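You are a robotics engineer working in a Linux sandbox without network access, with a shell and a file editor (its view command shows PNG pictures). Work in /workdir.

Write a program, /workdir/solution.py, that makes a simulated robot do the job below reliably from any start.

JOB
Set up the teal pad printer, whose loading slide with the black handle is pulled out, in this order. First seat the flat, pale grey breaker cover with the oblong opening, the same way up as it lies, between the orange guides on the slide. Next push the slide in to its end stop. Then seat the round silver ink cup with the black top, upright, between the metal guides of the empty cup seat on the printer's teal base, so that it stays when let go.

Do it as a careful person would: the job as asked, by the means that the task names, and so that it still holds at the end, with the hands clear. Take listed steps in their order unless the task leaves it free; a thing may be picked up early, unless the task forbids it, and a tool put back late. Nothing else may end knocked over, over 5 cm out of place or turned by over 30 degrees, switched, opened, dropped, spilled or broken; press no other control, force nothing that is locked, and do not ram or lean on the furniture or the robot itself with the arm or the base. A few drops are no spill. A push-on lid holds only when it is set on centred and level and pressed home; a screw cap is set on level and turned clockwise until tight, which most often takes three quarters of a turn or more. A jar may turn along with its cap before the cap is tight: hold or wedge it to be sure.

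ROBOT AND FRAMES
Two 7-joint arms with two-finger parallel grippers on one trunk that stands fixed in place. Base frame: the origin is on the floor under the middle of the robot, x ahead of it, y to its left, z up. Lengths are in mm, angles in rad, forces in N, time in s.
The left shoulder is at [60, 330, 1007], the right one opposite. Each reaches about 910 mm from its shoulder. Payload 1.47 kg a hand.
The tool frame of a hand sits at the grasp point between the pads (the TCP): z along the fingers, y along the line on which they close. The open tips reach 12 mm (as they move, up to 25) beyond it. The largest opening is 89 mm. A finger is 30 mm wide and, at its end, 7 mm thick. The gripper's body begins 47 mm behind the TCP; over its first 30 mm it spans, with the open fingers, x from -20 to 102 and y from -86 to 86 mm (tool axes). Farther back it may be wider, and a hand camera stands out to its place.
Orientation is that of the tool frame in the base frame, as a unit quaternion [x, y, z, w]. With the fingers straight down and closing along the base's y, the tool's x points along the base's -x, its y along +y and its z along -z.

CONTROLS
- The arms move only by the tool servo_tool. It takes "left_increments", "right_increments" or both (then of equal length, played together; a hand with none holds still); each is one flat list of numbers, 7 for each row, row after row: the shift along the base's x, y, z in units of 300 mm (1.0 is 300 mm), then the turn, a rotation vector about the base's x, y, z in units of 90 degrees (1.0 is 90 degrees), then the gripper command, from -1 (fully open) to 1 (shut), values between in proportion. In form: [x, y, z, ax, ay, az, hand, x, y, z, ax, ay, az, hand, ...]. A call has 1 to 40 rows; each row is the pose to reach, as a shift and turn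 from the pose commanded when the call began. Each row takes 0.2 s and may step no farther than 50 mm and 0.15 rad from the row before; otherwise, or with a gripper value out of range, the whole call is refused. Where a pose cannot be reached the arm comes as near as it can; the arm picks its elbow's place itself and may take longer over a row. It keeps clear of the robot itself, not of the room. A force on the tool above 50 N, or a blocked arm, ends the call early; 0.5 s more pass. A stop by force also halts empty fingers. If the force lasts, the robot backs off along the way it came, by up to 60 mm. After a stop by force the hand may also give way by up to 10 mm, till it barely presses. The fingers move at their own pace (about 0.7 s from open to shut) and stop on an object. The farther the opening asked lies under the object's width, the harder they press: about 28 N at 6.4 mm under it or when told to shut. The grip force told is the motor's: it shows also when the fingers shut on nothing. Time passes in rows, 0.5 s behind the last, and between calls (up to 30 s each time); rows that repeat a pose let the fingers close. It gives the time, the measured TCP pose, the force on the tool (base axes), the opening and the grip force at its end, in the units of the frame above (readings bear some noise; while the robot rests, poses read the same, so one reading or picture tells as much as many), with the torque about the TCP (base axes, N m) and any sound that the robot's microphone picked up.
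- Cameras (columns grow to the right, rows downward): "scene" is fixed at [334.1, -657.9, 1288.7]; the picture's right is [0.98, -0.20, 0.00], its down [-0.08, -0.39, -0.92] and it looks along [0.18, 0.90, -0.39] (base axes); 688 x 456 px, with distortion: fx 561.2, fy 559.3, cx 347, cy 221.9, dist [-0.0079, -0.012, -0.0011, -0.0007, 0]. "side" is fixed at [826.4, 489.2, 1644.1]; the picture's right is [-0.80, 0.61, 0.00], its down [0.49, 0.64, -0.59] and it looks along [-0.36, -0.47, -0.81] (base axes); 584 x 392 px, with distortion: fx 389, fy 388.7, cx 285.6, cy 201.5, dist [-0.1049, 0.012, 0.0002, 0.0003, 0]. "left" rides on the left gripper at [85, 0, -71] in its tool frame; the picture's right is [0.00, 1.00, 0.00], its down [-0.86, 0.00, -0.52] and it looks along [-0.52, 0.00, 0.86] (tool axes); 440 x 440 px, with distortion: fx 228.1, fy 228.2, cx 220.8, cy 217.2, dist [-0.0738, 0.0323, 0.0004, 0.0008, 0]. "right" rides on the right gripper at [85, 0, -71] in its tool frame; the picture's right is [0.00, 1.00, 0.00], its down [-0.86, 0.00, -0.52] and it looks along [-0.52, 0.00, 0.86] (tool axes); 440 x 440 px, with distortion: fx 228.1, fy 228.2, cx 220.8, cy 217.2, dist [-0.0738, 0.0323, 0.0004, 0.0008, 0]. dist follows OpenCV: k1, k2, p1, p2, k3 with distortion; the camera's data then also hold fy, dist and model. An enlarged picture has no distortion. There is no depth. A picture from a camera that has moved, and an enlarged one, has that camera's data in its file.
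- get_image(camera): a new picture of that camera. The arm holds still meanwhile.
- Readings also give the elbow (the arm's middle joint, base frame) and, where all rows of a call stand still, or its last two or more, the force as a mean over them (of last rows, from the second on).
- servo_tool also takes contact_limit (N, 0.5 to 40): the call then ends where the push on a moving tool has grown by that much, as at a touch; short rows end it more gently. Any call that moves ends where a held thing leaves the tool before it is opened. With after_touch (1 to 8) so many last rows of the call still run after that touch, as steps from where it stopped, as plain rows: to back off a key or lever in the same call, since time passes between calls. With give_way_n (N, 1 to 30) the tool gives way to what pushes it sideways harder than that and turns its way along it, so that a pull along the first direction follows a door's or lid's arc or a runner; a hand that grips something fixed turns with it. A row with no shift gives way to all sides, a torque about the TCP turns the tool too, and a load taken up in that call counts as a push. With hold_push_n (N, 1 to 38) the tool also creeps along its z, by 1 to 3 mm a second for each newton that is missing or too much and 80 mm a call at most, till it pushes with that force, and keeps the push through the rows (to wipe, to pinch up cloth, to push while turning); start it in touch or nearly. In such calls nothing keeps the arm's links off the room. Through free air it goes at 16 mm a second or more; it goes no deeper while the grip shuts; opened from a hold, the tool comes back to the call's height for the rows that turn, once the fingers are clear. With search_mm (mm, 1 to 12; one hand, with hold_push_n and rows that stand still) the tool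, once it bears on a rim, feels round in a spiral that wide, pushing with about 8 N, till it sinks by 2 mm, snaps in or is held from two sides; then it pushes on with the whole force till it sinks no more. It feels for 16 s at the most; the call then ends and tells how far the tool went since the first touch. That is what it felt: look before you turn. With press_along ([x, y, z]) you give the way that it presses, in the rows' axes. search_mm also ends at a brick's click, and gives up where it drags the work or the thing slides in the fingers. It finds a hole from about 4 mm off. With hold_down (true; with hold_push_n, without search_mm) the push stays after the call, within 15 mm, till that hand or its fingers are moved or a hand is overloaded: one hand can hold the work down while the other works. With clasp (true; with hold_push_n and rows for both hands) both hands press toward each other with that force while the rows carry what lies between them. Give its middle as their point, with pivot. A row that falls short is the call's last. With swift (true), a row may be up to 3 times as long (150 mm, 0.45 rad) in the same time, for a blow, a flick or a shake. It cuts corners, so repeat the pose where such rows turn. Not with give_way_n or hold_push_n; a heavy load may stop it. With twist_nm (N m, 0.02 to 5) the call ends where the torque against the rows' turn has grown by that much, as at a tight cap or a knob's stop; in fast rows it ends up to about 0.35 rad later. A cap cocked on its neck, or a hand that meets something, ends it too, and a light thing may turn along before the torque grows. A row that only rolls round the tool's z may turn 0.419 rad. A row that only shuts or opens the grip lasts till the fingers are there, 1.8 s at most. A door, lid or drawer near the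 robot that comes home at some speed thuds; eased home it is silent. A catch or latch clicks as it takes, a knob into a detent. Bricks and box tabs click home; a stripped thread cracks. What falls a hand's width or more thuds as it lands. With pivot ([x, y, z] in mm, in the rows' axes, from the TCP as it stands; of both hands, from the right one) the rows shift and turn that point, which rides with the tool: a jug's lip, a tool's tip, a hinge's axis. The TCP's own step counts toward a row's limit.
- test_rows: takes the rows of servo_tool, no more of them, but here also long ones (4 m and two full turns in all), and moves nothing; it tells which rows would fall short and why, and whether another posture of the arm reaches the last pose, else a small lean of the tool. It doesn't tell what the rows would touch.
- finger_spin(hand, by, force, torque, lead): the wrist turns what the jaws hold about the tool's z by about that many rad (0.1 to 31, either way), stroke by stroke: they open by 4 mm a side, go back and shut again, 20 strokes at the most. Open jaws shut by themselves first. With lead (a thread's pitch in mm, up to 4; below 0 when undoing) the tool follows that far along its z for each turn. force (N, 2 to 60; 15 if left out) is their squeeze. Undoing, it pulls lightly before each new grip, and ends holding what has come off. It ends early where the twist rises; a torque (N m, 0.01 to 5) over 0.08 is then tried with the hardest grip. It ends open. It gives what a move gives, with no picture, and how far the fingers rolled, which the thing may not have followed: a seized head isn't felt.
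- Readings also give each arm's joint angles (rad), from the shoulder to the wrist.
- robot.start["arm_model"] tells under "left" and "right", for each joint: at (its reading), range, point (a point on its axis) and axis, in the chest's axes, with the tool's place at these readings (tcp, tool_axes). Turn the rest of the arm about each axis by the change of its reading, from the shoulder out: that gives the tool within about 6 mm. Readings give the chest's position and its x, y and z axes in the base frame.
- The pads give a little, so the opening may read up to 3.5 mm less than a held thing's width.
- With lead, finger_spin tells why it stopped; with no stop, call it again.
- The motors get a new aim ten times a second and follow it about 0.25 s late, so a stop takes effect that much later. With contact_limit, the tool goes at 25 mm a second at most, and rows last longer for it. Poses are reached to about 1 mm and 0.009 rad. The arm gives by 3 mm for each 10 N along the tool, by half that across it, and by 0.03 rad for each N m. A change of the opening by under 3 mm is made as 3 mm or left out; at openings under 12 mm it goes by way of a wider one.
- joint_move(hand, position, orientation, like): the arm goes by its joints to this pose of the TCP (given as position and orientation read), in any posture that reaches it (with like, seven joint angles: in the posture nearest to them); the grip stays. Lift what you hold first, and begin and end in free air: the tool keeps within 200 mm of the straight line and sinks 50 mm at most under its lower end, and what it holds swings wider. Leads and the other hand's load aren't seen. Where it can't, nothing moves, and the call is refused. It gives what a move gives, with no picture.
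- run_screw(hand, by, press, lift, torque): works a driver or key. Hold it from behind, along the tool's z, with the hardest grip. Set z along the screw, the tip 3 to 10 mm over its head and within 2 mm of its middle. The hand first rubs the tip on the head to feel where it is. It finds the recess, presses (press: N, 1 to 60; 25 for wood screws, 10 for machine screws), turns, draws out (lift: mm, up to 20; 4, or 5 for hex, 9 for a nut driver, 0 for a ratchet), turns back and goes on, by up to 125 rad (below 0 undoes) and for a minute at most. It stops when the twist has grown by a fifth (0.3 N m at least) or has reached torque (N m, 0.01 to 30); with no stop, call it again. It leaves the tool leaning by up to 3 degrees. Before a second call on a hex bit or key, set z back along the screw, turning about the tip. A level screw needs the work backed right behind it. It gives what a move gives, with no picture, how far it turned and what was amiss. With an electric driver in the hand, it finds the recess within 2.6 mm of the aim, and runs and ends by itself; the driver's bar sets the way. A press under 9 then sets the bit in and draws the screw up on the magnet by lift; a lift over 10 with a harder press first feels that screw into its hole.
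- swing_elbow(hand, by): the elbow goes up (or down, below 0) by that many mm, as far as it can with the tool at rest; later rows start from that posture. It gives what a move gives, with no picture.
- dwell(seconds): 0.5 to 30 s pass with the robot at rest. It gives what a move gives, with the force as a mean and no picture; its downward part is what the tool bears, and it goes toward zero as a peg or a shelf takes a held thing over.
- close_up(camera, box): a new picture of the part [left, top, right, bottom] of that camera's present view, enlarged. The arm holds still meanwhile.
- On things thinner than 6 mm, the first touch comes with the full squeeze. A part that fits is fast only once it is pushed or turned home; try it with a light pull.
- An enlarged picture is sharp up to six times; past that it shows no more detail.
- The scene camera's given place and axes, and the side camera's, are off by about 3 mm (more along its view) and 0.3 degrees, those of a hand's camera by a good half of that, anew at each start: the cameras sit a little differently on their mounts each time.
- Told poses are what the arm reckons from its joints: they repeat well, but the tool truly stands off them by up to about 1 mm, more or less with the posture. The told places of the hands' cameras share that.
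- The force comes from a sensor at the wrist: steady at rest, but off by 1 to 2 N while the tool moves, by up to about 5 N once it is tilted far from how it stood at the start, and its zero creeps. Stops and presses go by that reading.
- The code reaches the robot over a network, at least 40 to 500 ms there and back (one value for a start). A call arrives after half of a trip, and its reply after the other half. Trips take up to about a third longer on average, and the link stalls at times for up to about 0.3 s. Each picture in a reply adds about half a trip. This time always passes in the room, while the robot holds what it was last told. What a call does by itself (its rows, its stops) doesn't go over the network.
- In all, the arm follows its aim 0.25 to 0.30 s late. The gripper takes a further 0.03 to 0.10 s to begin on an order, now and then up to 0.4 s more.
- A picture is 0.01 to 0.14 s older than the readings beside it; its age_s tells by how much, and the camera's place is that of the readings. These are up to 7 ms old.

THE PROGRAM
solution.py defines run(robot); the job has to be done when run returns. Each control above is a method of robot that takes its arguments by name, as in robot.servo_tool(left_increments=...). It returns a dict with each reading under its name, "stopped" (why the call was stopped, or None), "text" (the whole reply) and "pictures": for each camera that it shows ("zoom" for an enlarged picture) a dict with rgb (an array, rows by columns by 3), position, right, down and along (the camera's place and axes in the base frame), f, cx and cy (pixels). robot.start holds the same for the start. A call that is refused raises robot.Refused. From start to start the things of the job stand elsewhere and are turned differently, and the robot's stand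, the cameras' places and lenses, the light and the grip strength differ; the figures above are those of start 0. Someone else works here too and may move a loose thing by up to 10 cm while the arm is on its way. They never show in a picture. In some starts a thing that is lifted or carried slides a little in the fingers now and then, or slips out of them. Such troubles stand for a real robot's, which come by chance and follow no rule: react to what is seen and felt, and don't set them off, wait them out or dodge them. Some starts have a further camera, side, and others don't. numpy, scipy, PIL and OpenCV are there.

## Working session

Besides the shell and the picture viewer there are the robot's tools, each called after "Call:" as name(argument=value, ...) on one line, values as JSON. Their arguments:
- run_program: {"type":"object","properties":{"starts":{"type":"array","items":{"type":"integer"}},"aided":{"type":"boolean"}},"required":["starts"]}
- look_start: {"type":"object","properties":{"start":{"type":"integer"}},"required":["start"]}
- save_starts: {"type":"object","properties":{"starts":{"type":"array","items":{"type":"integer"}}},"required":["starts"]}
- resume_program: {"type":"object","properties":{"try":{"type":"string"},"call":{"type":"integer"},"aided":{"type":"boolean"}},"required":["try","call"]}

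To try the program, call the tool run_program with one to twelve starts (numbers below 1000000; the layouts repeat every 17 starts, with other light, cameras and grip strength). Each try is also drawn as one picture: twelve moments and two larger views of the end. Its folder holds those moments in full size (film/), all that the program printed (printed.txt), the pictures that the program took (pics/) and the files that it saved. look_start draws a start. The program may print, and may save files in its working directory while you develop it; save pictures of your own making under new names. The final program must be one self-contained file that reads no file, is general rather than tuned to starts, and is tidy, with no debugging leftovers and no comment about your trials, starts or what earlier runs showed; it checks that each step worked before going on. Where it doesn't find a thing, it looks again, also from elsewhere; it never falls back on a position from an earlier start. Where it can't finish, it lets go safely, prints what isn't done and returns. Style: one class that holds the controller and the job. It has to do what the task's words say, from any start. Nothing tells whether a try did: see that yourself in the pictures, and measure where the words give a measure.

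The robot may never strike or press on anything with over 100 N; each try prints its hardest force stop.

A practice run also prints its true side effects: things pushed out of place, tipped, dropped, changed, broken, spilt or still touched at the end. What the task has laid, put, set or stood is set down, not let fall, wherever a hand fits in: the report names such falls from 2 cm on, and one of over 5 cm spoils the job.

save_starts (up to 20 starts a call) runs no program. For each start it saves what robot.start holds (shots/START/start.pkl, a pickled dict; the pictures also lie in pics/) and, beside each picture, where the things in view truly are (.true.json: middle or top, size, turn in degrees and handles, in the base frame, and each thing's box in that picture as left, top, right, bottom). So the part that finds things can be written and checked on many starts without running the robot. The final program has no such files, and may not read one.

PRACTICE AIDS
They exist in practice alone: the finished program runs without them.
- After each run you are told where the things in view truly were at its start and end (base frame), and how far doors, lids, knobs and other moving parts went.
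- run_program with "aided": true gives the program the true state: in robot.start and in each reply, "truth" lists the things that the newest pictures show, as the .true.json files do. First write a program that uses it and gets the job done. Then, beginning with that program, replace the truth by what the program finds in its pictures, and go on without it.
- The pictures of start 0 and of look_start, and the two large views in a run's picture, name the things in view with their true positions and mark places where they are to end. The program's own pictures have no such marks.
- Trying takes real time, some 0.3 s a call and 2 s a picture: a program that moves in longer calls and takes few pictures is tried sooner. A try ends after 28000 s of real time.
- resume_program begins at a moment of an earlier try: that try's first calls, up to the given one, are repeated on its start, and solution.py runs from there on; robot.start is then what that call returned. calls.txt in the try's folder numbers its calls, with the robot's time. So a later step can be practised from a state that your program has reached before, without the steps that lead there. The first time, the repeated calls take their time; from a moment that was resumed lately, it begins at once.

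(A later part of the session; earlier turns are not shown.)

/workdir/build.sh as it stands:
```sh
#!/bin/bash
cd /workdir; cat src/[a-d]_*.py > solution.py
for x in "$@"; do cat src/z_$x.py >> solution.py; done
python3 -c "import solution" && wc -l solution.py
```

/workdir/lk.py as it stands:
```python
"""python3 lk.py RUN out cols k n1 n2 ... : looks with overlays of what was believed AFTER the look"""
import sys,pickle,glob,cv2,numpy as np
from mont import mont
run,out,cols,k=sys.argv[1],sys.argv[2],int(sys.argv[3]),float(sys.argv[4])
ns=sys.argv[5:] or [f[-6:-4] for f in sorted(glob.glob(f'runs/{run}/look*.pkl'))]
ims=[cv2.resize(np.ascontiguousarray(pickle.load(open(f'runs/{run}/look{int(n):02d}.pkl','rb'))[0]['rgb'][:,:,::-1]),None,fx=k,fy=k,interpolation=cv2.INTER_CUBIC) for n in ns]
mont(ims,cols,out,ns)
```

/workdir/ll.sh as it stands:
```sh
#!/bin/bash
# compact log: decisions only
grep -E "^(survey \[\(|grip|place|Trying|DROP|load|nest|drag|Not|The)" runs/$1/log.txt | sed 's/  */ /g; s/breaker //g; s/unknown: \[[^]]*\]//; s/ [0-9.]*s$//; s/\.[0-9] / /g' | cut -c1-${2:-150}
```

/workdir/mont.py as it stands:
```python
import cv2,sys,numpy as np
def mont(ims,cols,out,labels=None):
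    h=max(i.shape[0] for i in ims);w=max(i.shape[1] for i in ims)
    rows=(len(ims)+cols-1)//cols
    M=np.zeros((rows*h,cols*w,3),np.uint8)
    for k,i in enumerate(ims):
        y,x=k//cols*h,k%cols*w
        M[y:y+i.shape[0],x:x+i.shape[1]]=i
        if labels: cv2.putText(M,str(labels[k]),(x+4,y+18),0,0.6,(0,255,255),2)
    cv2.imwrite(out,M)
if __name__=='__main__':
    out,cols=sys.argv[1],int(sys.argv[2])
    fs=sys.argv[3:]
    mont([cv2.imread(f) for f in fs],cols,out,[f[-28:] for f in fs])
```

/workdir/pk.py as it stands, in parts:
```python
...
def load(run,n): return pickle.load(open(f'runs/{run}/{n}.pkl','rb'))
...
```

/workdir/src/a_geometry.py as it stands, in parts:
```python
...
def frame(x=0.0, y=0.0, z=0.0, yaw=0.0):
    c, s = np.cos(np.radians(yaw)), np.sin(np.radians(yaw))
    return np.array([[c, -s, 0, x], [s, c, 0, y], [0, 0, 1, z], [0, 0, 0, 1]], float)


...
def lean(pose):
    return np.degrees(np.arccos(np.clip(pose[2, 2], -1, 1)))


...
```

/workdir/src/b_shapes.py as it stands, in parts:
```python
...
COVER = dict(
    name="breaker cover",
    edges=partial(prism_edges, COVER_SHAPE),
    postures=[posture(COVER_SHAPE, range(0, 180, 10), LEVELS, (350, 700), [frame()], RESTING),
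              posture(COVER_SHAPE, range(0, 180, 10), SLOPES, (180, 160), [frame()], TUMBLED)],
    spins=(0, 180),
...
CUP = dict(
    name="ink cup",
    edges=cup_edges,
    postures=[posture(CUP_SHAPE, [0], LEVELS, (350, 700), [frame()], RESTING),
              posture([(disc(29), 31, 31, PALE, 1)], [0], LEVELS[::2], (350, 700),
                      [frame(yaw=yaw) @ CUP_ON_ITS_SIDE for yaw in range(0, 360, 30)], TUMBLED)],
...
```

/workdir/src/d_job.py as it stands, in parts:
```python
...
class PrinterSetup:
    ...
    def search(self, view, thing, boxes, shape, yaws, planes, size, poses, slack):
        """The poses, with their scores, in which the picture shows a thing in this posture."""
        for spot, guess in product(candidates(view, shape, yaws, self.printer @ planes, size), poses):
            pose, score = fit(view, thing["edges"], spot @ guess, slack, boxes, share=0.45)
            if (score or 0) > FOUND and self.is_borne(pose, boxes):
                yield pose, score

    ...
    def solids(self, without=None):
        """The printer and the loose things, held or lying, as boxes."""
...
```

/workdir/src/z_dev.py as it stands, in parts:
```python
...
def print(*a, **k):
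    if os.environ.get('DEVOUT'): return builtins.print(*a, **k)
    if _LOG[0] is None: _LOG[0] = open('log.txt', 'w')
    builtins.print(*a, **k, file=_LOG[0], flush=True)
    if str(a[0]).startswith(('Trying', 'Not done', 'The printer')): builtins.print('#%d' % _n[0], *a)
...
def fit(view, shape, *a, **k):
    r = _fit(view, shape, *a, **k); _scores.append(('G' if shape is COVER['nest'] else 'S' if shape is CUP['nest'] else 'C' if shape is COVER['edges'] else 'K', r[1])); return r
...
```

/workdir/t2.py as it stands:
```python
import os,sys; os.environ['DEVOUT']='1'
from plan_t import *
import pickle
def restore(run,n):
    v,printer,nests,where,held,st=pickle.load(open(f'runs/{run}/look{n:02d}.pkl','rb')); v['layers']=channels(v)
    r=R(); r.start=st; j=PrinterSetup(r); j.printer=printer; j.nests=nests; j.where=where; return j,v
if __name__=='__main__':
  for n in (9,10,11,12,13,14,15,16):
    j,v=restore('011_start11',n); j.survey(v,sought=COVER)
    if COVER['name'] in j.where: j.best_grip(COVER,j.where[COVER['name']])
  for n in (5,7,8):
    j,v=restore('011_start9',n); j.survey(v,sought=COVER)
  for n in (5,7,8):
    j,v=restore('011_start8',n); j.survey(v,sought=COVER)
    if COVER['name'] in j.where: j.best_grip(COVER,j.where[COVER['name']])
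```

```bash
cd /workdir && grep -h "^nest" runs/01[2-9]_*/log.txt | grep -v "019_start39" | grep -oE "[GS]\[[-0-9]+\]" | sort | uniq -c | awk '{printf "%s x%s, ", $2, $1}'; echo; ./ll.sh 019_start36 170
```

```text
G[-] x1, G[0] x11, G[18] x1, G[32] x1, G[43] x3, G[44] x2, G[50] x1, G[55] x2, G[56] x8, G[57] x1, G[58] x1, G[59] x2, G[60] x2, G[62] x1, G[65] x1, G[67] x1, G[70] x1, G[71] x1, G[74] x1, G[75] x1, G[77] x3, G[79] x4, G[80] x5, G[81] x3, G[83] x5, G[84] x2, G[85] x6, G[86] x3, G[87] x4, G[88] x1, G[89] x4, G[91] x4, G[92] x1, G[93] x1, G[94] x1, G[95] x4, G[96] x1, G[97] x1, G[98] x3, S[100] x17, S[60] x1, S[80] x1, S[82] x1, S[86] x2, S[88] x1, S[89] x1, S[90] x3, S[91] x1, S[92] x6, S[93] x1, S[94] x6, S[96] x3, S[97] x2, S[98] x3, S[99] x3, 
survey [('ink cup', '( 482 -84 818 | -0.2)', 0.5)]  G[86 86 40 41 42 31 42 39] C[63 58 35 - 18 - 20 25] K[95 34 16 18 5 23 16 29]
nest True ( 639 -7 875 | -0.2) G[87]
survey [('cover', '( 574 -308 823 | 13.7)', 0.1), ('ink cup', '( 484 -79 820 | -0.2)', 0.3)]  C[100 100 49 - - 6 16 6] K[98]
grip 54 right ( -0 -4 24 | f 90 t 15.0) ( 575 -312 847 | f 103 t 15.0)
survey [('cover', '( 573 -305 822 | 13.7)', 0.2)]  C[100] K[-]
grip 41 right ( -0 -4 24 | f 90 t 15.0) ( 574 -310 847 | f 103 t 15.0)
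Trying to seat the cover: a finger touched something on its way round the cover
grip 51 right ( -0 -4 24 | f 90 t 15.0) ( 574 -310 847 | f 103 t 15.0)
survey [('ink cup', '( 482 -84 818 | -0.2)', 0.3)]  C[64 | 60 35 34 29 28 27] K[97]
survey [('cover', '( 521 -365 821 | 14.7)', 1.5), ('ink cup', '( 484 -78 820 | -0.2)', 0.6)]  C[98 85 28 - 10 - 27 12] K[95]
grip 61 right ( -0 -4 24 | f 90 t 15.0) ( 520 -361 845 | f -75 t 15.0)
survey [('cover', '( 518 -368 822 | 14.6)', 0.4)]  C[100] K[-]
grip 49 right ( -0 -4 24 | f 90 t 15.0) ( 517 -364 847 | f -75 t 15.0)
survey [('cover', '( 518 -369 822 | 14.6)', 0.1)]  C[99] K[-]
place ( 639 -7 875 | 179.8) True
DROP cover [-108. -106. 40.]
Trying to seat the cover: practice drop of cover
survey [('ink cup', '( 482 -80 821 | -0.2)', 0.2)]  C[16 | 32 30 27 25 24 23] K[65 8 7 - 4 23 - - 21]
survey [('ink cup', '( 481 -84 819 | -0.2)', 0.3)]  C[65 | 58 42 36 30 29 28] K[92]
survey [('cover', '( 531 -112 875 | 1 lean 52 to -88)', 52.7), ('ink cup', '( 485 -80 821 | -0.2)', 0.2)]  C[27 | 93 93 93 93 93 53] K[96]
grip 143 right ( -0 52 21 | f 90 t 0.0) ( 530 -97 929 | f 91 t 52.7)
survey [('cover', '( 529 -112 875 | 2 lean 52 to -88)', 52.4), ('ink cup', '( 482 -81 821 | -0.2)', 0.2)]  C[92] K[92]
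grip 130 right ( -0 52 21 | f 90 t 0.0) ( 529 -97 929 | f 92 t 52.4)
survey [('cover', '( 529 -112 875 | 2 lean 52 to -88)', 52.5)]  C[77 5 - 17 15 15 15 8 4] K[-]
place ( 528 -307 819 | -0.2) False
load ( 528 -307 831 | -0 lean 0 to 120) in tool [-52 0 21.5] C[80 | 80 80 80 80 80 80]
place ( 528 -307 819 | -0.2) False
survey [('cover', '( 528 -307 822 | -0.0)', 0.4)]  C[100] K[-]
grip 74 right ( -0 4 24 | f 90 t 15.0) ( 528 -302 846 | f 90 t 15.0)
survey [('cover', '( 528 -306 821 | -0.1)', 0.3)]  C[100] K[-]
grip 71 right ( -0 4 24 | f 90 t 15.0) ( 528 -302 845 | f 89 t 15.0)
survey [('cover', '( 528 -307 821 | -0.1)', 0.2)]  C[100] K[-]
place ( 639 -7 875 | 179.8) True
load ( 638 21 894 | 179 lean 3 to 92) in tool [ 3 0 28.1] C[89 | 89 89 89 89 89 66]
nest True ( 639 -8 877 | -0.3) G[83]
place ( 528 -247 819 | 179.8) False
load ( 529 -247 830 | 179.9) in tool [ 3 0 28.9] C[100 | 100 100 100 100 100 100]
place ( 528 -247 819 | 179.8) False
survey [('cover', '( 528 -247 821 | 179.8)', 0.2)]  C[100] K[44 17 1 28 - 19 22 - 31]
grip 70 right ( -0 4 24 | f 90 t 15.0) ( 528 -251 845 | f -90 t 15.0)
survey [('cover', '( 528 -246 821 | 179.9)', 0.1), ('ink cup', '( 482 -83 820 | -0.2)', 0.3)]  C[100] K[18 38 15 19 37 75 22 15]
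grip 68 right ( -0 4 24 | f 90 t 15.0) ( 528 -251 845 | f -90 t 15.0)
survey [('cover', '( 528 -247 821 | 179.9)', 0.1)]  C[100] K[37 16 18 2 49 - - 39 -]
place ( 639 -8 877 | 179.7) True
Trying to seat the cover: the cover slipped out of the fingers
survey [('cover', '( 527 -235 821 | -0.3)', 0.2), ('ink cup', '( 482 -83 820 | -0.2)', 0.1)]  C[100 100 27 - 22 29 - 16] K[7 96 22 7 15 7 18 7]
grip 80 right ( -0 -16 21 | f 90 t 0.0) ( 527 -219 842 | f -90 t 0.0)
survey [('cover', '( 527 -235 821 | -0.3)', 0.2), ('ink cup', '( 480 -75 817 | -0.2)', 0.9)]  C[100] K[65 65 19 6 20 - - - 1]
grip 76 right ( -0 -16 21 | f 90 t 0.0) ( 527 -219 842 | f -90 t 0.0)
survey [('cover', '( 527 -235 822 | -0.3)', 0.0)]  C[100] K[48 23 - - - 26 17 0 0]
place ( 639 -8 877 | 179.7) True
Trying to seat the cover: the cover slipped out of the fingers
survey [('cover', '( 534 -187 822 | -3.7)', 0.2), ('ink cup', '( 482 -79 821 | -0.2)', 0.2)]  C[97 97 - - - 19 - 97] K[94 18 20 17 - 11 - -]
grip 86 right ( -0 -4 24 | f 90 t 15.0) ( 533 -191 846 | f 86 t 15.0)
survey [('cover', '( 534 -187 822 | -3.7)', 0.4), ('ink cup', '( 482 -79 821 | -0.2)', 1.0)]  C[100] K[89]
grip 80 right ( -0 -4 24 | f 90 t 15.0) ( 534 -192 847 | f 86 t 15.0)
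survey [('cover', '( 535 -187 822 | -3.7)', 0.3)]  C[100] K[60 26 27 8 17 13 13 0]
place ( 639 -8 877 | -0.3) True
load ( 639 -38 894 | -0 lean 0 to 1) in tool [-4. 0 31.2] C[89 | 89 89 89 89 89 89]
nest True ( 640 -3 878 | -0.4) G[56]
place ( 640 -3 878 | -0.4) True
survey [('cover', '( 640 -3 878 | -0.7)', 0.5)]  C[99] K[17 15 - - - 5 13 6]
nest True ( 640 -3 878 | -0.2) G[97]
nest True ( 768 -7 876 | -0.1) G[80]
survey [('cover', '( 768 -6 876 | -2.2)', 0.2)]  C[82] K[- 18 29 - - 13 14 -]
survey [('ink cup', '( 484 -78 820 | -0.2)', 0.7)]  K[96 40 28 0 12 17 21 9]
grip 9 left ( 0 0 38 | f -0 t 30.0) ( 484 -78 858 | f -0 t 30.0)
survey [('ink cup', '( 482 -83 819 | -0.2)', 0.1)]  K[100]
grip 1 left ( 0 0 38 | f -0 t 30.0) ( 482 -83 857 | f -0 t 30.0)
survey [('ink cup', '( 481 -83 819 | -0.2)', 0.3)]  K[87]
place ( 779 198 869 | -0.2) True
DROP ink cup [ 46. 189. 8.]
Trying to seat the ink cup: practice drop of ink cup
survey [('ink cup', '( 678 174 852 | 2 lean 94 to -177)', 94.9)]  K[41 | 96 96 95 95 60 51]
grip 184 left ( 6 0 38 | f 0 t 30.0) ( 639 172 855 | f 3 t 64.9)
survey [('ink cup', '( 679 174 852 | 2 lean 94 to -177)', 94.6)]  K[92]
grip 180 left ( 6 0 38 | f 0 t 30.0) ( 640 172 855 | f 3 t 64.6)
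survey [('ink cup', '( 681 175 851 | 2 lean 97 to -176)', 97.4)]  K[78 22 21 10 25 24 13 28 19]
Trying to seat the ink cup: the ink cup slipped out of the fingers
survey [('ink cup', '( 684 172 854 | 2 lean 96 to -176)', 96.9)]  K[17 | 90 55 43 39 39 38]
grip 256 left ( 6 0 38 | f 0 t 30.0) ( 646 169 855 | f 3 t 66.9)
survey [('ink cup', '( 684 172 853 | 1 lean 95 to -176)', 95.5)]  K[89]
grip 237 left ( 6 0 38 | f 0 t 30.0) ( 646 169 855 | f 3 t 65.5)
survey [('ink cup', '( 686 172 851 | 1 lean 97 to -177)', 97.8)]  K[71 21 13 13 20 10 16 9 23]
place ( 779 198 869 | 29.8) True
Trying to seat the ink cup: the left arm fell short
place ( 779 198 869 | 29.8) True
Trying to seat the ink cup: the left arm fell short
place ( 529 183 819 | 74.8) False
load ( 528 182 830 | 74 lean 0 to 68) in tool [15 1 37.7] K[65 | 65 64 62 47 46 45]
place ( 529 183 819 | 74.8) False
survey [('ink cup', '( 529 182 820 | -0.2)', 0.3)]  K[77 77 16 13 16 40 15 25 14]
grip 18 left ( 0 0 38 | f -0 t 30.0) ( 529 182 858 | f -90 t 30.0)
survey [('ink cup', '( 529 182 819 | -0.2)', 0.3)]  K[100]
grip 11 left ( 0 0 38 | f -0 t 30.0) ( 529 182 857 | f -90 t 30.0)
survey [('ink cup', '( 529 182 819 | -0.2)', 0.1)]  K[96]
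place ( 779 198 869 | 29.8) True
Trying to seat the ink cup: the left arm fell short
place ( 779 198 869 | 29.8) True
Trying to seat the ink cup: the left arm fell short
place ( 529 183 819 | 14.8) False
load ( 527 181 831 | 14 lean 0 to -36) in tool [-19. 1 33.2] K[98 | 98 98 98 98 76 76]
place ( 529 183 819 | 14.8) False
survey [('ink cup', '( 529 182 819 | 14.6)', 0.0)]  K[100]
grip 19 left ( 0 0 38 | f -0 t 45.0) ( 529 182 857 | f -75 t 45.0)
survey [('ink cup', '( 529 182 819 | 14.6)', 0.2)]  K[98]
grip 17 left ( 0 0 38 | f -0 t 45.0) ( 529 182 857 | f -75 t 45.0)
survey [('ink cup', '( 529 182 819 | 14.6)', 0.2)]  K[100]
place ( 779 198 869 | 89.8) True
load ( 780 196 892 | 89 lean 0 to 18) in tool [-26 1 26.8] K[82 | 82 82 82 82 63 63]
nest True ( 779 198 869 | -0.2) S[94]
place ( 779 198 869 | 104.8) True
load ( 778 196 892 | 97 lean 0 to 104) in tool [-26 1 27.1] K[81 | 82 82 81 81 64 63]
nest True ( 779 198 869 | -0.1) S[92]
place ( 779 198 869 | 104.9) True
load ( 778 197 892 | 97 lean 0 to 98) in tool [-26 1 27.2] K[80 | 81 81 81 80 59 59]
nest True ( 779 198 869 | -0.1) S[92]
place ( 779 198 869 | 104.9) True
load ( 778 197 892 | 97 lean 0 to 97) in tool [-26 1 27.2] K[82 | 82 82 82 82 60 59]
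nest True ( 779 198 869 | -0.1) S[94]
place ( 779 198 869 | 104.9) True
load ( 778 197 892 | 97.7) in tool [-26 1 27.2] K[79 | 79 79 79 79 60 59]
nest True ( 779 198 869 | -0.1) S[90]
place ( 779 198 869 | 104.9) True
load ( 778 197 892 | 97 lean 0 to 103) in tool [-26 1 27.2] K[80 | 81 81 81 80 60 59]
nest True ( 779 198 869 | -0.1) S[90]
Trying to seat the ink cup: the ink cup can't be lined up
place ( 779 198 869 | 104.9) True
load ( 778 197 892 | 97 lean 0 to 125) in tool [-26 1 27.3] K[80 | 81 81 81 80 62 59]
nest True ( 779 198 869 | -0.1) S[94]
place ( 779 198 869 | 104.9) True
load ( 778 197 892 | 97 lean 0 to 121) in tool [-26 1 27.2] K[80 | 80 80 80 80 58 58]
nest True ( 779 198 869 | -0.1) S[94]
place ( 779 198 869 | 104.9) True
load ( 778 197 892 | 97.7) in tool [-26 1 27.2] K[79 | 79 79 79 79 64 60]
nest True ( 779 198 869 | -0.1) S[92]
place ( 779 198 869 | 104.9) True
load ( 778 197 892 | 97 lean 0 to 108) in tool [-26 1 27.2] K[81 | 81 81 81 81 63 59]
nest True ( 779 198 869 | -0.1) S[92]
place ( 779 198 869 | 104.9) True
load ( 778 197 892 | 97 lean 0 to 108) in tool [-26 1 27.2] K[81 | 81 81 81 81 57 57]
nest True ( 779 198 869 | -0.1) S[92]
place ( 779 198 869 | 104.9) True
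load ( 778 197 893 | 97 lean 0 to 91) in tool [-26 1 27.1] K[79 | 80 80 79 79 59 57]
nest True ( 779 198 869 | -0.1) S[91]
Trying to seat the ink cup: the ink cup can't be lined up
place ( 529 183 819 | 104.8) False
load ( 530 183 829 | 104 lean 1 to -159) in tool [-28 1 29.2] K[95 | 95 95 95 95 95 77]
place ( 529 183 819 | 104.8) False
survey [('ink cup', '( 530 183 819 | 104.9)', 0.2)]  K[97]
Not done: seat the ink cup
```

```bash
cd /workdir && grep -n "" runs/019_start36/log.txt | sed -n '/#16[0-9] /,/#226 /p' | grep -vE "survey|nest|load" | cut -c1-235
```

```text
274:  #160 383.3s l n4 ( 642.8  169.4  904.5 | f   3.2 t 65.9) err 0.4 0.000  w0.0 F [-4.0, -0.6, 13.5] J [-0.1, 0.3, 0.5, 2.2, -2.4, 0.6, 2.5] e1275  
275:  #161 384.5s l n6 ( 640.4  171.2  933.3 | f   3.2 t 64.7) err 41.3 0.021  w0.0 F [-1.2, 0.3, 0.0] J [-0.2, 0.2, 0.5, 2.2, -2.3, 0.5, 2.4] e1284 stopped in row 3 (left hand): the held thing left the tool; the commanded pose is now 
276:  #162 386.4s l n3 ( 640.4  171.5  933.1 | f   3.2 t 64.7) err 0.4 0.000  w88.8 F [-1.1, 0.5, -0.3] J [-0.2, 0.2, 0.5, 2.2, -2.3, 0.5, 2.4] e1284  
277:Trying to seat the ink cup: the ink cup slipped out of the fingers
278:  #163 look 44 left
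280:grip 256 left (   6.0    0.0   38.0 | f   0.0 t 30.0) ( 646.4  169.7  855.7 | f   3.8 t 66.9) 4.9s
281:  #164 394.1s l n3 ( 640.4  171.5  933.1 | f   3.2 t 64.7) err 0.0 0.000  w82.0 F [-1.2, 0.3, -0.4] J [-0.2, 0.2, 0.5, 2.2, -2.3, 0.5, 2.4] e1284  
282:route left [('( 582.2  165.5  883.1 | f   3.8 t 66.9)', 31)] 0.0s
283:  #165 395.5s l n3 ( 582.2  165.2  883.4 | f   3.7 t 67.1) err 0.4 0.004  w82.0 F [-1.1, 0.3, -0.2] J [-0.1, 0.2, 0.5, 2.4, -2.4, 0.8, 2.6] e1286  
284:  #166 look 45 left
286:grip 237 left (   6.0    0.0   38.0 | f   0.0 t 30.0) ( 646.0  169.5  855.3 | f   3.6 t 65.5) 4.7s
287:  #167 401.5s l n2 ( 582.5  165.3  884.1 | f   3.6 t 65.6) err 0.4 0.007  w82.0 F [-1.3, 0.3, -0.4] J [-0.1, 0.2, 0.5, 2.4, -2.4, 0.7, 2.6] e1287  
288:  #168 406.0s l n19 ( 646.4  170.2  855.2 | f   3.6 t 65.3) err 0.8 0.005 4 w82.0 F [-1.3, 0.2, -0.1] J [-0.1, 0.4, 0.5, 2.2, -2.5, 0.7, 2.6] e1255  
289:  #169 look 46 left
291:  #170 408.1s l n3 ( 646.2  170.6  855.5 | f   3.9 t 65.4) err 0.5 0.006  w60.0 F [-2.2, 2.2, 0.1] J [-0.1, 0.4, 0.5, 2.2, -2.4, 0.7, 2.6] e1255  
292:  #171 411.0s l n11 ( 646.5  169.8  892.4 | f   3.7 t 65.4) err 0.9 0.003 10 w60.0 F [-1.3, 0.6, -2.4] J [-0.1, 0.3, 0.5, 2.2, -2.4, 0.6, 2.5] e1270  
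293:place ( 779.8  198.2  869.3 |   29.8) True 3.5s
294:route left [('( 598.5  169.9  892.4 | f   3.7 t 65.4)', 10), ('( 598.5  169.9  892.4 | f-150.4 t 32.5)', 29), ('( 646.5  169.8  932.6 | f-150.4 t 32.5)', 29), ('( 772.1  194.1  932.6 | f-150.4 t 32.5)', 24)] 1.1s
295:  #172 417.1s l n4 ( 598.3  169.8  892.2 | f   3.7 t 65.4) err 0.3 0.000  w60.0 F [-0.9, 0.5, -2.3] J [-0.1, 0.2, 0.5, 2.3, -2.4, 0.7, 2.6] e1286  
296:  #173 422.1s l n21 ( 597.8  170.2  892.7 | f -79.5 t 12.4) err 0.8 0.005  w60.0 F [0.2, -0.4, -2.1] J [0.3, 0.9, -0.2, 0.9, -2.7, -1.3, 1.8] e1150  
297:  #174 426.4s l n18 ( 598.4  169.6  891.4 | f-150.5 t 32.5) err 1.1 0.004  w59.5 F [-0.6, -0.1, -2.0] J [1.1, 0.9, -1.1, 1.5, -2.7, -0.8, 0.6] e1176  
298:  #175 428.1s l n5 ( 646.9  170.2  932.7 | f-150.5 t 32.4) err 0.6 0.006  w59.5 F [-0.2, -0.2, -1.9] J [0.9, 1.0, -1.1, 1.1, -2.6, -1.0, 0.6] e1150  
299:  #176 429.4s l n8 ( 692.5  179.0  933.7 | f-150.1 t 32.7) err 81.0 0.010  w59.5 F [-0.8, 0.1, -2.5] J [0.6, 1.2, -1.1, 0.4, -2.5, -1.3, 0.7] e1087  
300:Trying to seat the ink cup: the left arm fell short
301:place ( 779.8  198.2  869.3 |   29.8) True 1.0s
302:route left [('( 772.1  194.1  932.6 | f-150.4 t 32.5)', 24)] 0.1s
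303:  #177 431.3s l n6 ( 692.5  179.3  933.7 | f-150.1 t 32.7) err 81.0 0.010  w59.5 F [-0.6, -0.2, -1.8] J [0.6, 1.2, -1.1, 0.4, -2.5, -1.3, 0.7] e1086  
304:Trying to seat the ink cup: the left arm fell short
305:place ( 529.7  183.0  819.3 |   74.8) False 0.9s
306:route left [('( 527.2  174.7  870.6 | f-105.4 t 32.5)', 18)] 0.1s
307:  #178 435.1s l n10 ( 527.7  175.5  870.2 | f-105.8 t 32.6) err 1.0 0.007  w59.5 F [-0.3, 0.0, -1.5] J [1.2, 1.2, -1.4, 1.3, -2.5, -1.3, 1.3] e1093  
308:  #179 look 47 left
310:place ( 529.7  183.0  819.3 |   74.8) False 1.1s
311:  #180 437.8s l n2 ( 529.0  174.5  872.0 | f-105.3 t 33.2) err 1.0 0.005  w59.5 F [-0.4, 0.5, -1.8] J [1.2, 1.2, -1.4, 1.3, -2.5, -1.3, 1.4] e1090  
312:  #181 440.0s l n10 ( 528.4  175.3  859.8 | f-105.3 t 33.2) err 8.5 0.004 4 w59.5 F [-0.2, 0.3, -1.3] J [1.2, 1.3, -1.4, 1.3, -2.5, -1.3, 1.4] e1087 stopped in row 8 (left hand): the force on the tool changed by as much as was aske
313:  #182 441.5s l n3 ( 528.4  175.3  860.3 | f-105.3 t 33.2) err 0.5 0.000  w70.0 F [-0.5, 0.1, 0.4] J [1.2, 1.3, -1.4, 1.3, -2.5, -1.3, 1.4] e1087  
314:  #183 444.6s l n12 ( 518.8  142.4  912.0 | f-105.3 t 33.2) err 0.4 0.000  w70.0 F [-0.3, 0.3, 0.6] J [1.2, 1.2, -1.4, 1.1, -2.5, -1.4, 1.4] e1098  
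315:  #184 look 48 left
317:grip 18 left (   0.0    0.0   38.0 | f  -0.0 t 30.0) ( 529.6  182.4  858.0 | f -90.2 t 30.0) 2.5s
318:  #185 449.0s l n3 ( 518.8  142.3  912.0 | f-105.3 t 33.2) err 0.1 0.000  w82.0 F [-0.4, 0.4, 0.5] J [1.2, 1.2, -1.4, 1.1, -2.5, -1.4, 1.4] e1098  
319:route left [('( 529.7  217.4  918.6 | f -90.2 t 30.0)', 29)] 0.0s
320:  #186 452.4s l n13 ( 530.3  217.6  919.0 | f -90.1 t 29.9) err 0.8 0.002  w82.0 F [0.3, -0.1, -0.4] J [0.5, 0.8, -0.9, 1.6, -2.0, -1.5, 0.9] e1194  
321:  #187 look 49 left
323:grip 11 left (   0.0    0.0   38.0 | f  -0.0 t 30.0) ( 529.3  182.0  857.3 | f -90.2 t 30.0) 2.4s
324:  #188 456.2s l n2 ( 529.1  217.3  917.8 | f -90.1 t 29.9) err 0.4 0.002  w82.0 F [0.5, -0.4, -0.4] J [0.5, 0.8, -0.9, 1.6, -2.0, -1.4, 0.9] e1193  
325:  #189 460.7s l n19 ( 528.5  182.1  857.1 | f -90.6 t 29.7) err 0.8 0.009 4 w82.0 F [0.2, -0.2, -0.2] J [0.6, 0.8, -0.9, 1.6, -2.0, -1.3, 0.9] e1177  
326:  #190 look 50 left
328:  #191 462.7s l n3 ( 528.7  182.2  857.5 | f -90.7 t 30.2) err 0.5 0.009  w59.5 F [0.5, -0.2, -0.4] J [0.6, 0.8, -0.9, 1.6, -2.0, -1.3, 0.8] e1178  
329:  #192 464.4s l n5 ( 528.5  181.8  868.7 | f -90.7 t 30.2) err 0.9 0.000 10 w59.5 F [0.4, 0.0, -2.5] J [0.6, 0.8, -0.9, 1.6, -2.0, -1.3, 0.9] e1182  
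330:place ( 779.8  198.2  869.3 |   29.8) True 1.1s
331:route left [('( 730.9  197.5  947.2 | f -60.6 t 29.7)', 20), ('( 778.9  197.3  931.2 | f -60.6 t 29.7)', 24)] 0.3s
332:  #193 468.1s l n12 ( 660.7  192.5  920.9 | f -70.7 t 29.8) err 75.1 0.176  w59.5 F [0.4, -0.3, -2.6] J [0.2, 1.2, -1.1, 0.5, -1.6, -1.6, 1.7] e1077  
333:Trying to seat the ink cup: the left arm fell short
334:place ( 779.8  198.2  869.3 |   29.8) True 1.1s
335:route left [('( 778.9  197.3  931.2 | f -60.6 t 29.7)', 16)] 0.1s
336:  #194 470.2s l n7 ( 662.3  191.9  920.8 | f -70.3 t 29.9) err 117.2 0.168  w59.5 F [0.1, -0.3, -2.3] J [0.2, 1.3, -1.1, 0.5, -1.6, -1.6, 1.7] e1076  
337:Trying to seat the ink cup: the left arm fell short
338:place ( 529.7  183.0  819.3 |   14.8) False 1.0s
339:route left [('( 614.3  192.0  869.2 | f -75.6 t 29.7)', 22), ('( 528.7  182.3  869.2 | f -75.6 t 29.7)', 22)] 0.1s
340:  #195 473.0s l n5 ( 613.6  192.7  869.1 | f -75.5 t 29.9) err 1.0 0.003  w59.5 F [0.5, -0.3, -2.2] J [0.5, 1.1, -1.0, 1.3, -1.8, -1.4, 1.2] e1126  
341:  #196 474.9s l n6 ( 528.9  182.0  869.5 | f -75.9 t 29.7) err 0.5 0.005  w59.5 F [0.4, -0.1, -2.2] J [0.7, 0.8, -1.0, 1.8, -1.8, -1.3, 1.0] e1191  
342:  #197 look 51 left
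344:place ( 529.7  183.0  819.3 |   14.8) False 1.0s
345:  #198 477.4s l n2 ( 531.2  183.7  869.3 | f -75.4 t 30.1) err 0.7 0.005  w59.5 F [0.3, -0.2, -2.4] J [0.8, 0.8, -1.1, 1.8, -1.8, -1.3, 1.0] e1190  
346:  #199 479.5s l n9 ( 530.9  183.6  857.6 | f -75.8 t 30.1) err 8.0 0.004 4 w59.5 F [0.5, 0.3, -0.2] J [0.7, 0.8, -1.0, 1.8, -1.8, -1.3, 0.9] e1185 stopped in row 7 (left hand): the force on the tool changed by as much as was asked;
347:  #200 481.0s l n3 ( 530.9  183.6  857.6 | f -75.8 t 30.1) err 0.0 0.000  w69.2 F [0.0, 0.0, -0.4] J [0.7, 0.8, -1.0, 1.8, -1.8, -1.3, 0.9] e1185  
348:  #201 484.1s l n12 ( 522.9  212.8  911.3 | f -75.8 t 30.1) err 0.9 0.000  w69.2 F [-0.2, -0.1, -0.1] J [0.7, 0.7, -1.1, 1.8, -1.9, -1.4, 1.0] e1208  
349:  #202 look 52 left
351:grip 19 left (   0.0    0.0   38.0 | f  -0.0 t 45.0) ( 529.5  182.9  857.4 | f -75.4 t 45.0) 2.5s
352:  #203 488.4s l n3 ( 523.3  213.0  911.3 | f -75.8 t 30.1) err 0.4 0.000  w82.0 F [0.1, -0.2, -0.2] J [0.7, 0.7, -1.1, 1.8, -1.9, -1.4, 1.0] e1207  
353:route left [('( 517.0  230.8  906.9 | f -75.4 t 45.0)', 30)] 0.0s
354:  #204 489.9s l n4 ( 517.2  231.3  907.1 | f -75.3 t 45.1) err 0.5 0.003  w82.0 F [0.6, -0.3, -0.7] J [0.5, 0.7, -0.9, 1.9, -1.8, -1.4, 0.7] e1213  
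355:  #205 look 53 left
357:grip 17 left (   0.0    0.0   38.0 | f  -0.0 t 45.0) ( 529.4  182.6  857.0 | f -75.4 t 45.0) 2.6s
358:  #206 493.8s l n2 ( 516.8  230.1  905.9 | f -75.2 t 45.0) err 0.8 0.002  w82.0 F [0.3, 0.3, -0.6] J [0.5, 0.7, -0.9, 1.9, -1.8, -1.4, 0.7] e1214  
359:  #207 498.3s l n19 ( 528.7  182.6  857.1 | f -75.2 t 45.0) err 0.7 0.002 4 w82.0 F [0.3, 0.2, -0.3] J [0.5, 0.8, -0.8, 1.9, -1.7, -1.3, 0.7] e1194  
360:  #208 look 54 left
362:  #209 500.3s l n3 ( 529.1  182.7  857.3 | f -75.3 t 45.0) err 0.5 0.004  w59.5 F [0.5, 0.2, -0.5] J [0.5, 0.8, -0.8, 1.9, -1.7, -1.3, 0.7] e1194  
363:  #210 502.0s l n5 ( 528.8  182.6  869.3 | f -75.3 t 45.0) err 0.3 0.000 10 w59.5 F [-0.1, 0.1, -2.5] J [0.5, 0.7, -0.8, 1.9, -1.7, -1.3, 0.7] e1200  
364:place ( 779.8  198.2  869.3 |   89.8) True 1.2s
365:route left [('( 731.6  197.4  947.2 | f  -0.0 t 45.0)', 20), ('( 779.6  197.3  931.2 | f  -0.0 t 45.0)', 24)] 0.3s
366:  #211 506.6s l n12 ( 731.6  197.3  947.4 | f  -0.5 t 45.0) err 0.2 0.009  w59.5 F [-0.8, 0.0, -2.0] J [0.9, 0.9, -1.2, 1.4, -1.9, -0.7, 2.6] e1168  
367:  #212 508.1s l n4 ( 780.3  198.3  930.2 | f   0.0 t 44.6) err 1.6 0.008  w59.5 F [-0.8, 0.2, -2.5] J [0.6, 1.2, -1.3, 0.9, -1.9, -0.8, 2.8] e1112  
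368:  #213 look 55 left
371:place ( 779.2  198.5  869.9 |  104.8) True 1.2s
372:route left [('( 778.4  199.8  931.5 | f  15.0 t 45.0)', 23)] 0.0s
373:  #214 511.0s l n4 ( 777.8  198.4  930.8 | f   7.8 t 45.2) err 1.6 0.125  w59.5 F [-0.8, 0.3, -1.8] J [0.7, 1.4, -1.7, 0.9, -1.5, -1.0, 3.1] e1071  
374:  #215 look 56 left
377:place ( 779.3  198.2  869.5 |  104.9) True 1.5s
378:route left [('( 778.6  199.6  931.6 | f  15.1 t 45.1)', 23)] 0.1s
379:  #216 513.9s l n3 ( 777.9  198.7  931.0 | f   7.8 t 45.2) err 1.3 0.127  w59.5 F [-0.8, 0.2, -1.7] J [0.7, 1.4, -1.7, 0.9, -1.6, -1.0, 3.1] e1070  
380:  #217 look 57 left
383:place ( 779.3  198.5  869.6 |  104.9) True 1.4s
384:route left [('( 778.6  199.7  931.7 | f  15.0 t 45.2)', 23)] 0.1s
385:  #218 516.6s l n3 ( 777.9  198.7  931.0 | f   7.8 t 45.2) err 1.4 0.126  w59.5 F [-0.8, 0.4, -1.8] J [0.7, 1.4, -1.7, 0.9, -1.6, -1.0, 3.1] e1070  
386:  #219 look 58 left
389:place ( 779.4  198.5  869.6 |  104.9) True 1.4s
390:route left [('( 778.6  199.6  931.7 | f  15.0 t 45.2)', 23)] 0.1s
391:  #220 519.5s l n3 ( 777.9  198.7  931.0 | f   7.8 t 45.2) err 1.4 0.126  w59.5 F [-0.8, 0.3, -1.9] J [0.7, 1.4, -1.7, 0.9, -1.6, -1.0, 3.1] e1070  
392:  #221 look 59 left
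395:place ( 779.3  198.6  869.6 |  104.9) True 1.4s
396:route left [('( 778.6  199.7  931.7 | f  15.0 t 45.1)', 23)] 0.1s
397:  #222 522.3s l n3 ( 777.9  198.7  931.0 | f   7.8 t 45.2) err 1.4 0.125  w59.5 F [-1.0, 0.3, -1.8] J [0.7, 1.4, -1.7, 0.9, -1.6, -1.0, 3.1] e1070  
398:  #223 look 60 left
401:Trying to seat the ink cup: the ink cup can't be lined up
402:place ( 779.3  198.5  869.6 |  104.9) True 1.5s
403:route left [('( 778.6  199.6  931.7 | f  15.0 t 45.1)', 23)] 0.1s
404:  #224 525.2s l n3 ( 777.9  198.7  931.0 | f   7.8 t 45.2) err 1.3 0.126  w59.5 F [-0.8, 0.3, -1.8] J [0.7, 1.4, -1.7, 0.9, -1.6, -1.0, 3.1] e1070  
405:  #225 look 61 left
408:place ( 779.4  198.4  869.6 |  104.9) True 1.3s
409:route left [('( 778.6  199.5  931.8 | f  15.1 t 45.0)', 23)] 0.1s
410:  #226 527.9s l n3 ( 777.9  198.7  931.0 | f   7.8 t 45.2) err 1.4 0.126  w59.5 F [-0.8, 0.2, -2.0] J [0.7, 1.4, -1.7, 0.9, -1.6, -1.0, 3.1] e1070  
```

```bash
cd /workdir && cat > t7.py <<'EOF'
import os,sys; os.environ['DEVOUT']='1'
from t2 import *
import re,glob
def looks_before_nest(run):
    n=None
    for l in open(f'runs/{run}/log.txt'):
        m=re.search(r'look (\d+)',l)
        if m and l.startswith('  #'): n=int(m.group(1))
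        if l.startswith('nest') and 'G[' in l: yield n,l.strip()
for run in sys.argv[1:]:
    for n,l in looks_before_nest(run):
        j,v=restore(run,n)
        held=pickle.load(open(f'runs/{run}/look{n:02d}.pkl','rb'))[4]
        j.leans={k:lean(p) for k,p in j.where.items()}
        if held: j.held=dict(held,thing=COVER if held['thing']==COVER['name'] else CUP)
        if j.printer is None: continue
        out=[]
        nest=j.nests[COVER['name']]
        for d in (0,-32,-16,16,32,48,64):
            j.nests[COVER['name']]=nest@frame(d)
            p,s=fit(v,COVER['nest'],nest@frame(d),(8,8,5,.05,.05,1),j.solids(),span=11,share=.25)
            out.append('%4.0f:%s'%((inv(nest)@p)[0,3],'--' if s is None else '%2d'%(100*s)))
        print(run,n,bool(held),l[-6:],' '.join(out))
EOF
./build.sh dev >/dev/null; python3 t7.py 019_start39 019_start36 012_start11 012_start12 012_start13 019_start43 019_start48 2>&1 | grep -v "^nest"
```

```text
019_start39 2 False  G[91]    1:91  -32:36  -16:45   22:47   23:48   48:28   64:18
019_start39 12 True  G[44]    0:44  -32:20  -16:32   24:98   24:98   42:53   45:54
019_start39 13 True  G[50]   -0:50  -32:27  -16:37   24:72   24:72   47:53   49:67
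019_start39 14 True  G[44]   -0:44  -32:20  -16:32   24:90   24:90   44:51   62:33
019_start39 15 True  G[43]    0:43  -32:20  -16:32   24:100   24:100   42:53   44:54
019_start39 16 True  G[55]   -0:55  -32:21  -16:30   24:72   24:72   47:46   50:50
019_start39 17 True  G[43]    0:43  -32:16  -16:32   24:97   24:97   45:56   50:50
019_start39 18 True  G[55]   -0:55  -32:21  -16:32   24:73   24:73   51:52   53:51
019_start39 23 True  G[32]    0:32  -32:11  -16:21   24:84   24:85   44:41   55:38
019_start39 24 True  G[56]    0:56  -32:28  -16:39   24:89   24:89   47:60   52:49
019_start39 25 True  G[43]    0:43  -32:19  -16:32   24:95   24:95   45:52   62:39
019_start39 26 True  G[57]    0:57  -32:27  -16:38   24:89   24:89   44:62   48:59
019_start39 31 True   G[-]    0:--  -32: 0  -16: 0   21:75   32: 0   46:16   64: 2
019_start39 32 True  G[71]    0:71  -32:27  -16:48   21:88   21:90   41:56   64:40
019_start39 33 True   G[0]    0: 0  -32: 0  -16: 0   21:62   21:64   48: 0   64: 1
019_start39 34 True  G[65]    0:65  -32:26  -16:44   21:93   21:92   40:56   64:35
019_start36 2 False  G[87]   -0:87  -32:37  -16:44   21:47   21:48   48:24   64:14
019_start36 23 True  G[83]   -0:83  -32:24   -0:83    8:58   23:49   27:46   64: 9
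019_start36 34 True  G[56]    1:56  -32:18    1:56   22:34   24:37   48:14   64:16
019_start36 35 False  G[97]    0:97  -32:41  -16:48   22:54   22:54   48:28   64:17
019_start36 36 False  G[80]   -1:80  -32:42   -1:81   15:72   16:71   48:33   64:25
012_start11 2 False  G[81]   -1:81  -32:31  -16:41   22:44   22:43   48:25   64:15
012_start11 9 True  G[56]    0:56  -32:18    0:56   23:33   24:33   48:13   64:16
012_start11 10 False  G[95]    0:95  -32:41  -16:50   23:57   23:57   48:28   64:16
012_start11 11 False  G[70]    0:70  -32:31    0:66   16:49   19:50   48: 0   64: 0
012_start12 2 False  G[85]    0:85  -32:36  -16:45   22:47   22:47   48:25   64: 9
012_start12 5 True  G[59]   -0:59  -32:19   -0:59   20:34   22:32   48: 9   64:20
012_start12 6 False  G[91]    0:91  -32:42  -16:46   22:52   23:53   48:23   64:18
012_start12 7 False  G[80]    1:80  -32:40    1:79   17:63   17:64   48:33   64:25
012_start13 2 False  G[94]   -1:94  -32:39  -16:47   21:47   21:48   48:25   64:14
012_start13 5 True  G[62]    1:60  -32:22    1:60   23:36   24:30   48:14   64:15
012_start13 10 True  G[59]    0:58  -32:20    0:58   22:32   23:36   48:12   64:20
012_start13 11 False  G[95]   -0:96  -32:46  -16:50   22:55   22:54   48:27   64:17
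012_start13 12 False  G[85]   -0:85  -32:38   -1:84   15:65   15:64   48:30   64:23
019_start43 2 False  G[89]   -2:89  -32:36   -2:89   20:47   20:47   48:26   64:14
019_start43 14 True  G[56]    1:56  -32:14  -16:25   20:31   22:31   48:13   64:20
019_start43 15 False  G[89]    0:89  -32:38  -16:48   23:49   26:50   48:24   64:13
019_start43 16 False  G[67]    1:67  -32:30    0:63   19:44   25:45   48:23   64:16
019_start48 2 False  G[86]    1:86  -32:35  -16:45   22:46   22:46   48:27   64:16
019_start48 10 True  G[56]    3:56  -32:18  -16:25   23:33   25:32   48:14   64: 9
019_start48 11 False  G[74]    0:88  -32:44  -16:44   22:52   25:52   45:27   64:13
019_start48 12 False  G[79]    0:79  -32:39   -0:79   17:62   17:61   48:31   64:22
```

```bash
cd /workdir && sed -n '/DROP/,/look 12/p' runs/019_start39/log.txt | cut -c1-260; python3 lk.py 019_start39 v/a.png 3 1 6 7 8 9 10 11
```

```text
DROP breaker cover [ -98. -106.   39.]
  #22  57.8s r n5 ( 542.5  -65.5  936.0 | f  89.7 t 15.5) err 0.3 0.000  w88.7 F [0.1, -0.2, -0.1] J [-0.6, 0.4, 1.1, 1.9, -0.2, 0.9, -1.0] e1266  
  #23  59.7s r n6 ( 542.2  -65.5 1005.9 | f  89.7 t 15.5) err 0.3 0.003  w88.7 F [0.2, 0.0, 0.0] J [-0.6, 0.3, 1.2, 1.8, -0.1, 1.1, -1.0] e1278  
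Trying to seat the breaker cover: practice drop of breaker cover
  #24 look 7 right
survey [('breaker cover', '( 554.4 -109.9  822.8 |    5.8)', 0.1)] unknown: []  C[96 94 6 18 0 - 22 22] K[-] 1.0s
grip 69 right (  -0.0   -4.6   24.4 | f  90.0 t 15.0) ( 554.8 -114.5  847.2 | f  95.8 t 15.0) 1.0s
route right [('( 556.7 -132.5  914.8 | f  95.8 t 15.0)', 45)] 0.0s
  #25  63.2s r n4 ( 556.8 -133.1  914.8 | f  95.8 t 15.1) err 0.6 0.005  w88.7 F [0.4, 0.0, 0.2] J [-0.7, 0.4, 1.1, 1.9, -0.2, 0.9, -1.2] e1262  
  #26 look 8 right
survey [('breaker cover', '( 554.0 -110.1  822.3 |    5.9)', 0.2)] unknown: []  C[100] K[-] 0.0s
grip 62 right (  -0.0   -4.6   24.4 | f  90.0 t 15.0) ( 554.4 -114.7  846.7 | f  95.9 t 15.0) 1.0s
  #27  65.4s r n2 ( 556.5 -131.8  914.7 | f  95.7 t 15.0) err 1.0 0.003  w88.7 F [0.2, -0.2, 0.0] J [-0.7, 0.4, 1.1, 1.9, -0.2, 0.9, -1.2] e1262  
  #28  69.7s r n19 ( 554.8 -117.4  854.9 | f  96.0 t 14.5) err 8.7 0.012 4 w88.7 F [-0.5, -0.3, 1.2] J [-0.6, 0.5, 1.0, 2.0, -0.3, 0.8, -1.2] e1243 stopped in row 18 (right hand): the force on the tool changed by as much as was asked; the commanded pose now li
  #29  71.9s r n8 ( 556.1 -134.3  922.7 | f  96.0 t 14.9) err 0.5 0.008  w88.7 F [0.1, -0.2, -0.1] J [-0.7, 0.4, 1.1, 1.9, -0.2, 0.9, -1.2] e1263  
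Trying to seat the breaker cover: a finger touched something on its way round the breaker cover
grip 93 right (  -0.0   -4.6   24.4 | f  90.0 t 15.0) ( 554.4 -114.7  846.7 | f  95.9 t 15.0) 1.0s
route right [('( 556.3 -132.7  914.3 | f  95.9 t 15.0)', 45)] 0.0s
  #30  74.0s r n2 ( 556.3 -133.1  914.1 | f  96.0 t 14.9) err 0.4 0.006  w88.7 F [0.1, -0.2, 0.0] J [-0.7, 0.4, 1.1, 1.9, -0.2, 0.9, -1.2] e1261  
  #31 look 9 right
survey [('breaker cover', '( 565.1  -60.3  821.9 |    4.5)', 0.5)] unknown: []  C[5 96 11 5 3 9 8 - 5] K[-] 1.0s
grip 177 left (  -0.0   16.0   21.1 | f  90.0 t  0.0) ( 566.4  -76.2  843.0 | f -85.5 t  0.0) 0.8s
route right [('( 380.0 -360.0 1130.0 | f  -0.0 t 25.0)', 45)] 0.1s
  #32  80.0s r n17 ( 379.8 -360.1 1129.7 | f   0.1 t 25.1) err 0.4 0.003  w88.7 F [0.1, -0.2, 0.0] J [-1.1, -1.1, 0.5, 2.4, 0.7, 1.4, -0.7] e1188  
route left [('( 566.4  -76.2  913.0 | f -85.5 t  0.0)', 19)] 0.1s
  #33  84.4s l n18 ( 566.1  -76.4  912.5 | f -85.5 t  0.2) err 0.6 0.003  w88.7 F [-0.3, 0.3, -0.2] J [0.6, 0.7, 0.0, 1.2, -0.0, 1.2, -0.8] e1202  
  #34 look 10 left
survey [('breaker cover', '( 565.9  -59.2  818.2 |    4.6)', 0.3)] unknown: []  C[100] K[-] 0.0s
grip 173 left (  -0.0   16.0   21.1 | f  90.0 t  0.0) ( 567.1  -75.1  839.3 | f -85.4 t  0.0) 0.9s
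  #35  86.7s l n2 ( 567.2  -74.6  909.4 | f -85.5 t  0.3) err 0.6 0.006  w88.7 F [0.1, 0.4, 0.1] J [0.6, 0.7, 0.0, 1.3, -0.0, 1.2, -0.8] e1203  
  #36  91.1s l n19 ( 567.1  -75.7  839.6 | f -85.5 t  0.3) err 0.7 0.005 4 w88.7 F [0.1, 0.2, 0.1] J [0.7, 0.7, 0.0, 1.3, -0.0, 1.1, -0.8] e1187  
  #37 look 11 left
survey [('breaker cover', '( 565.8  -59.0  818.1 |    4.6)', 0.1)] unknown: []  C[99] K[-] 0.0s
  #38  92.7s l n3 ( 567.7  -75.4  839.8 | f -85.2 t  0.1) err 0.7 0.006  w75.3 F [-0.1, 0.3, -0.4] J [0.7, 0.7, 0.0, 1.3, -0.0, 1.1, -0.8] e1185  
  #39  94.4s l n5 ( 567.4  -75.2  851.2 | f -85.2 t  0.1) err 0.7 0.000 10 w75.3 F [0.0, 0.0, -1.0] J [0.7, 0.7, 0.0, 1.3, -0.0, 1.1, -0.8] e1190  
place ( 640.0   45.5  873.3 |    0.1) True 0.3s
route left [('( 567.6 -145.2  851.2 | f -90.0 t  0.3)', 7), ('( 567.6 -145.2  918.8 | f -85.2 t  0.1)', 22), ('( 567.4  -75.2  968.8 | f -85.2 t  0.1)', 17), ('( 640.0   58.8  918.8 | f -90.0 t  0.3)', 10)] 5.9s
  #40 104.2s l n15 ( 567.5 -145.0  851.4 | f -89.7 t  0.3) err 0.3 0.005 7 w75.3 F [-0.2, 0.4, -0.8] J [0.7, 1.0, 0.0, 0.9, -0.0, 1.3, -0.8] e1132  
  #41 105.9s l n5 ( 567.7 -145.2  919.2 | f -85.4 t  0.0) err 0.5 0.003  w75.3 F [-0.2, 0.2, -0.8] J [0.7, 1.0, 0.0, 0.7, -0.0, 1.4, -0.7] e1133  
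  #42 107.8s l n6 ( 567.3  -75.4  968.3 | f -85.4 t  0.4) err 0.5 0.006  w75.3 F [-0.3, 0.6, -0.8] J [0.7, 0.7, 0.0, 1.1, -0.0, 1.4, -0.8] e1202  
  #43 110.5s l n10 ( 640.0   58.9  919.0 | f -90.1 t  0.1) err 0.3 0.006  w75.3 F [0.0, 0.3, -1.1] J [0.4, 0.6, 0.0, 1.3, -0.0, 1.2, -1.1] e1212  
  #44 look 12 left
```

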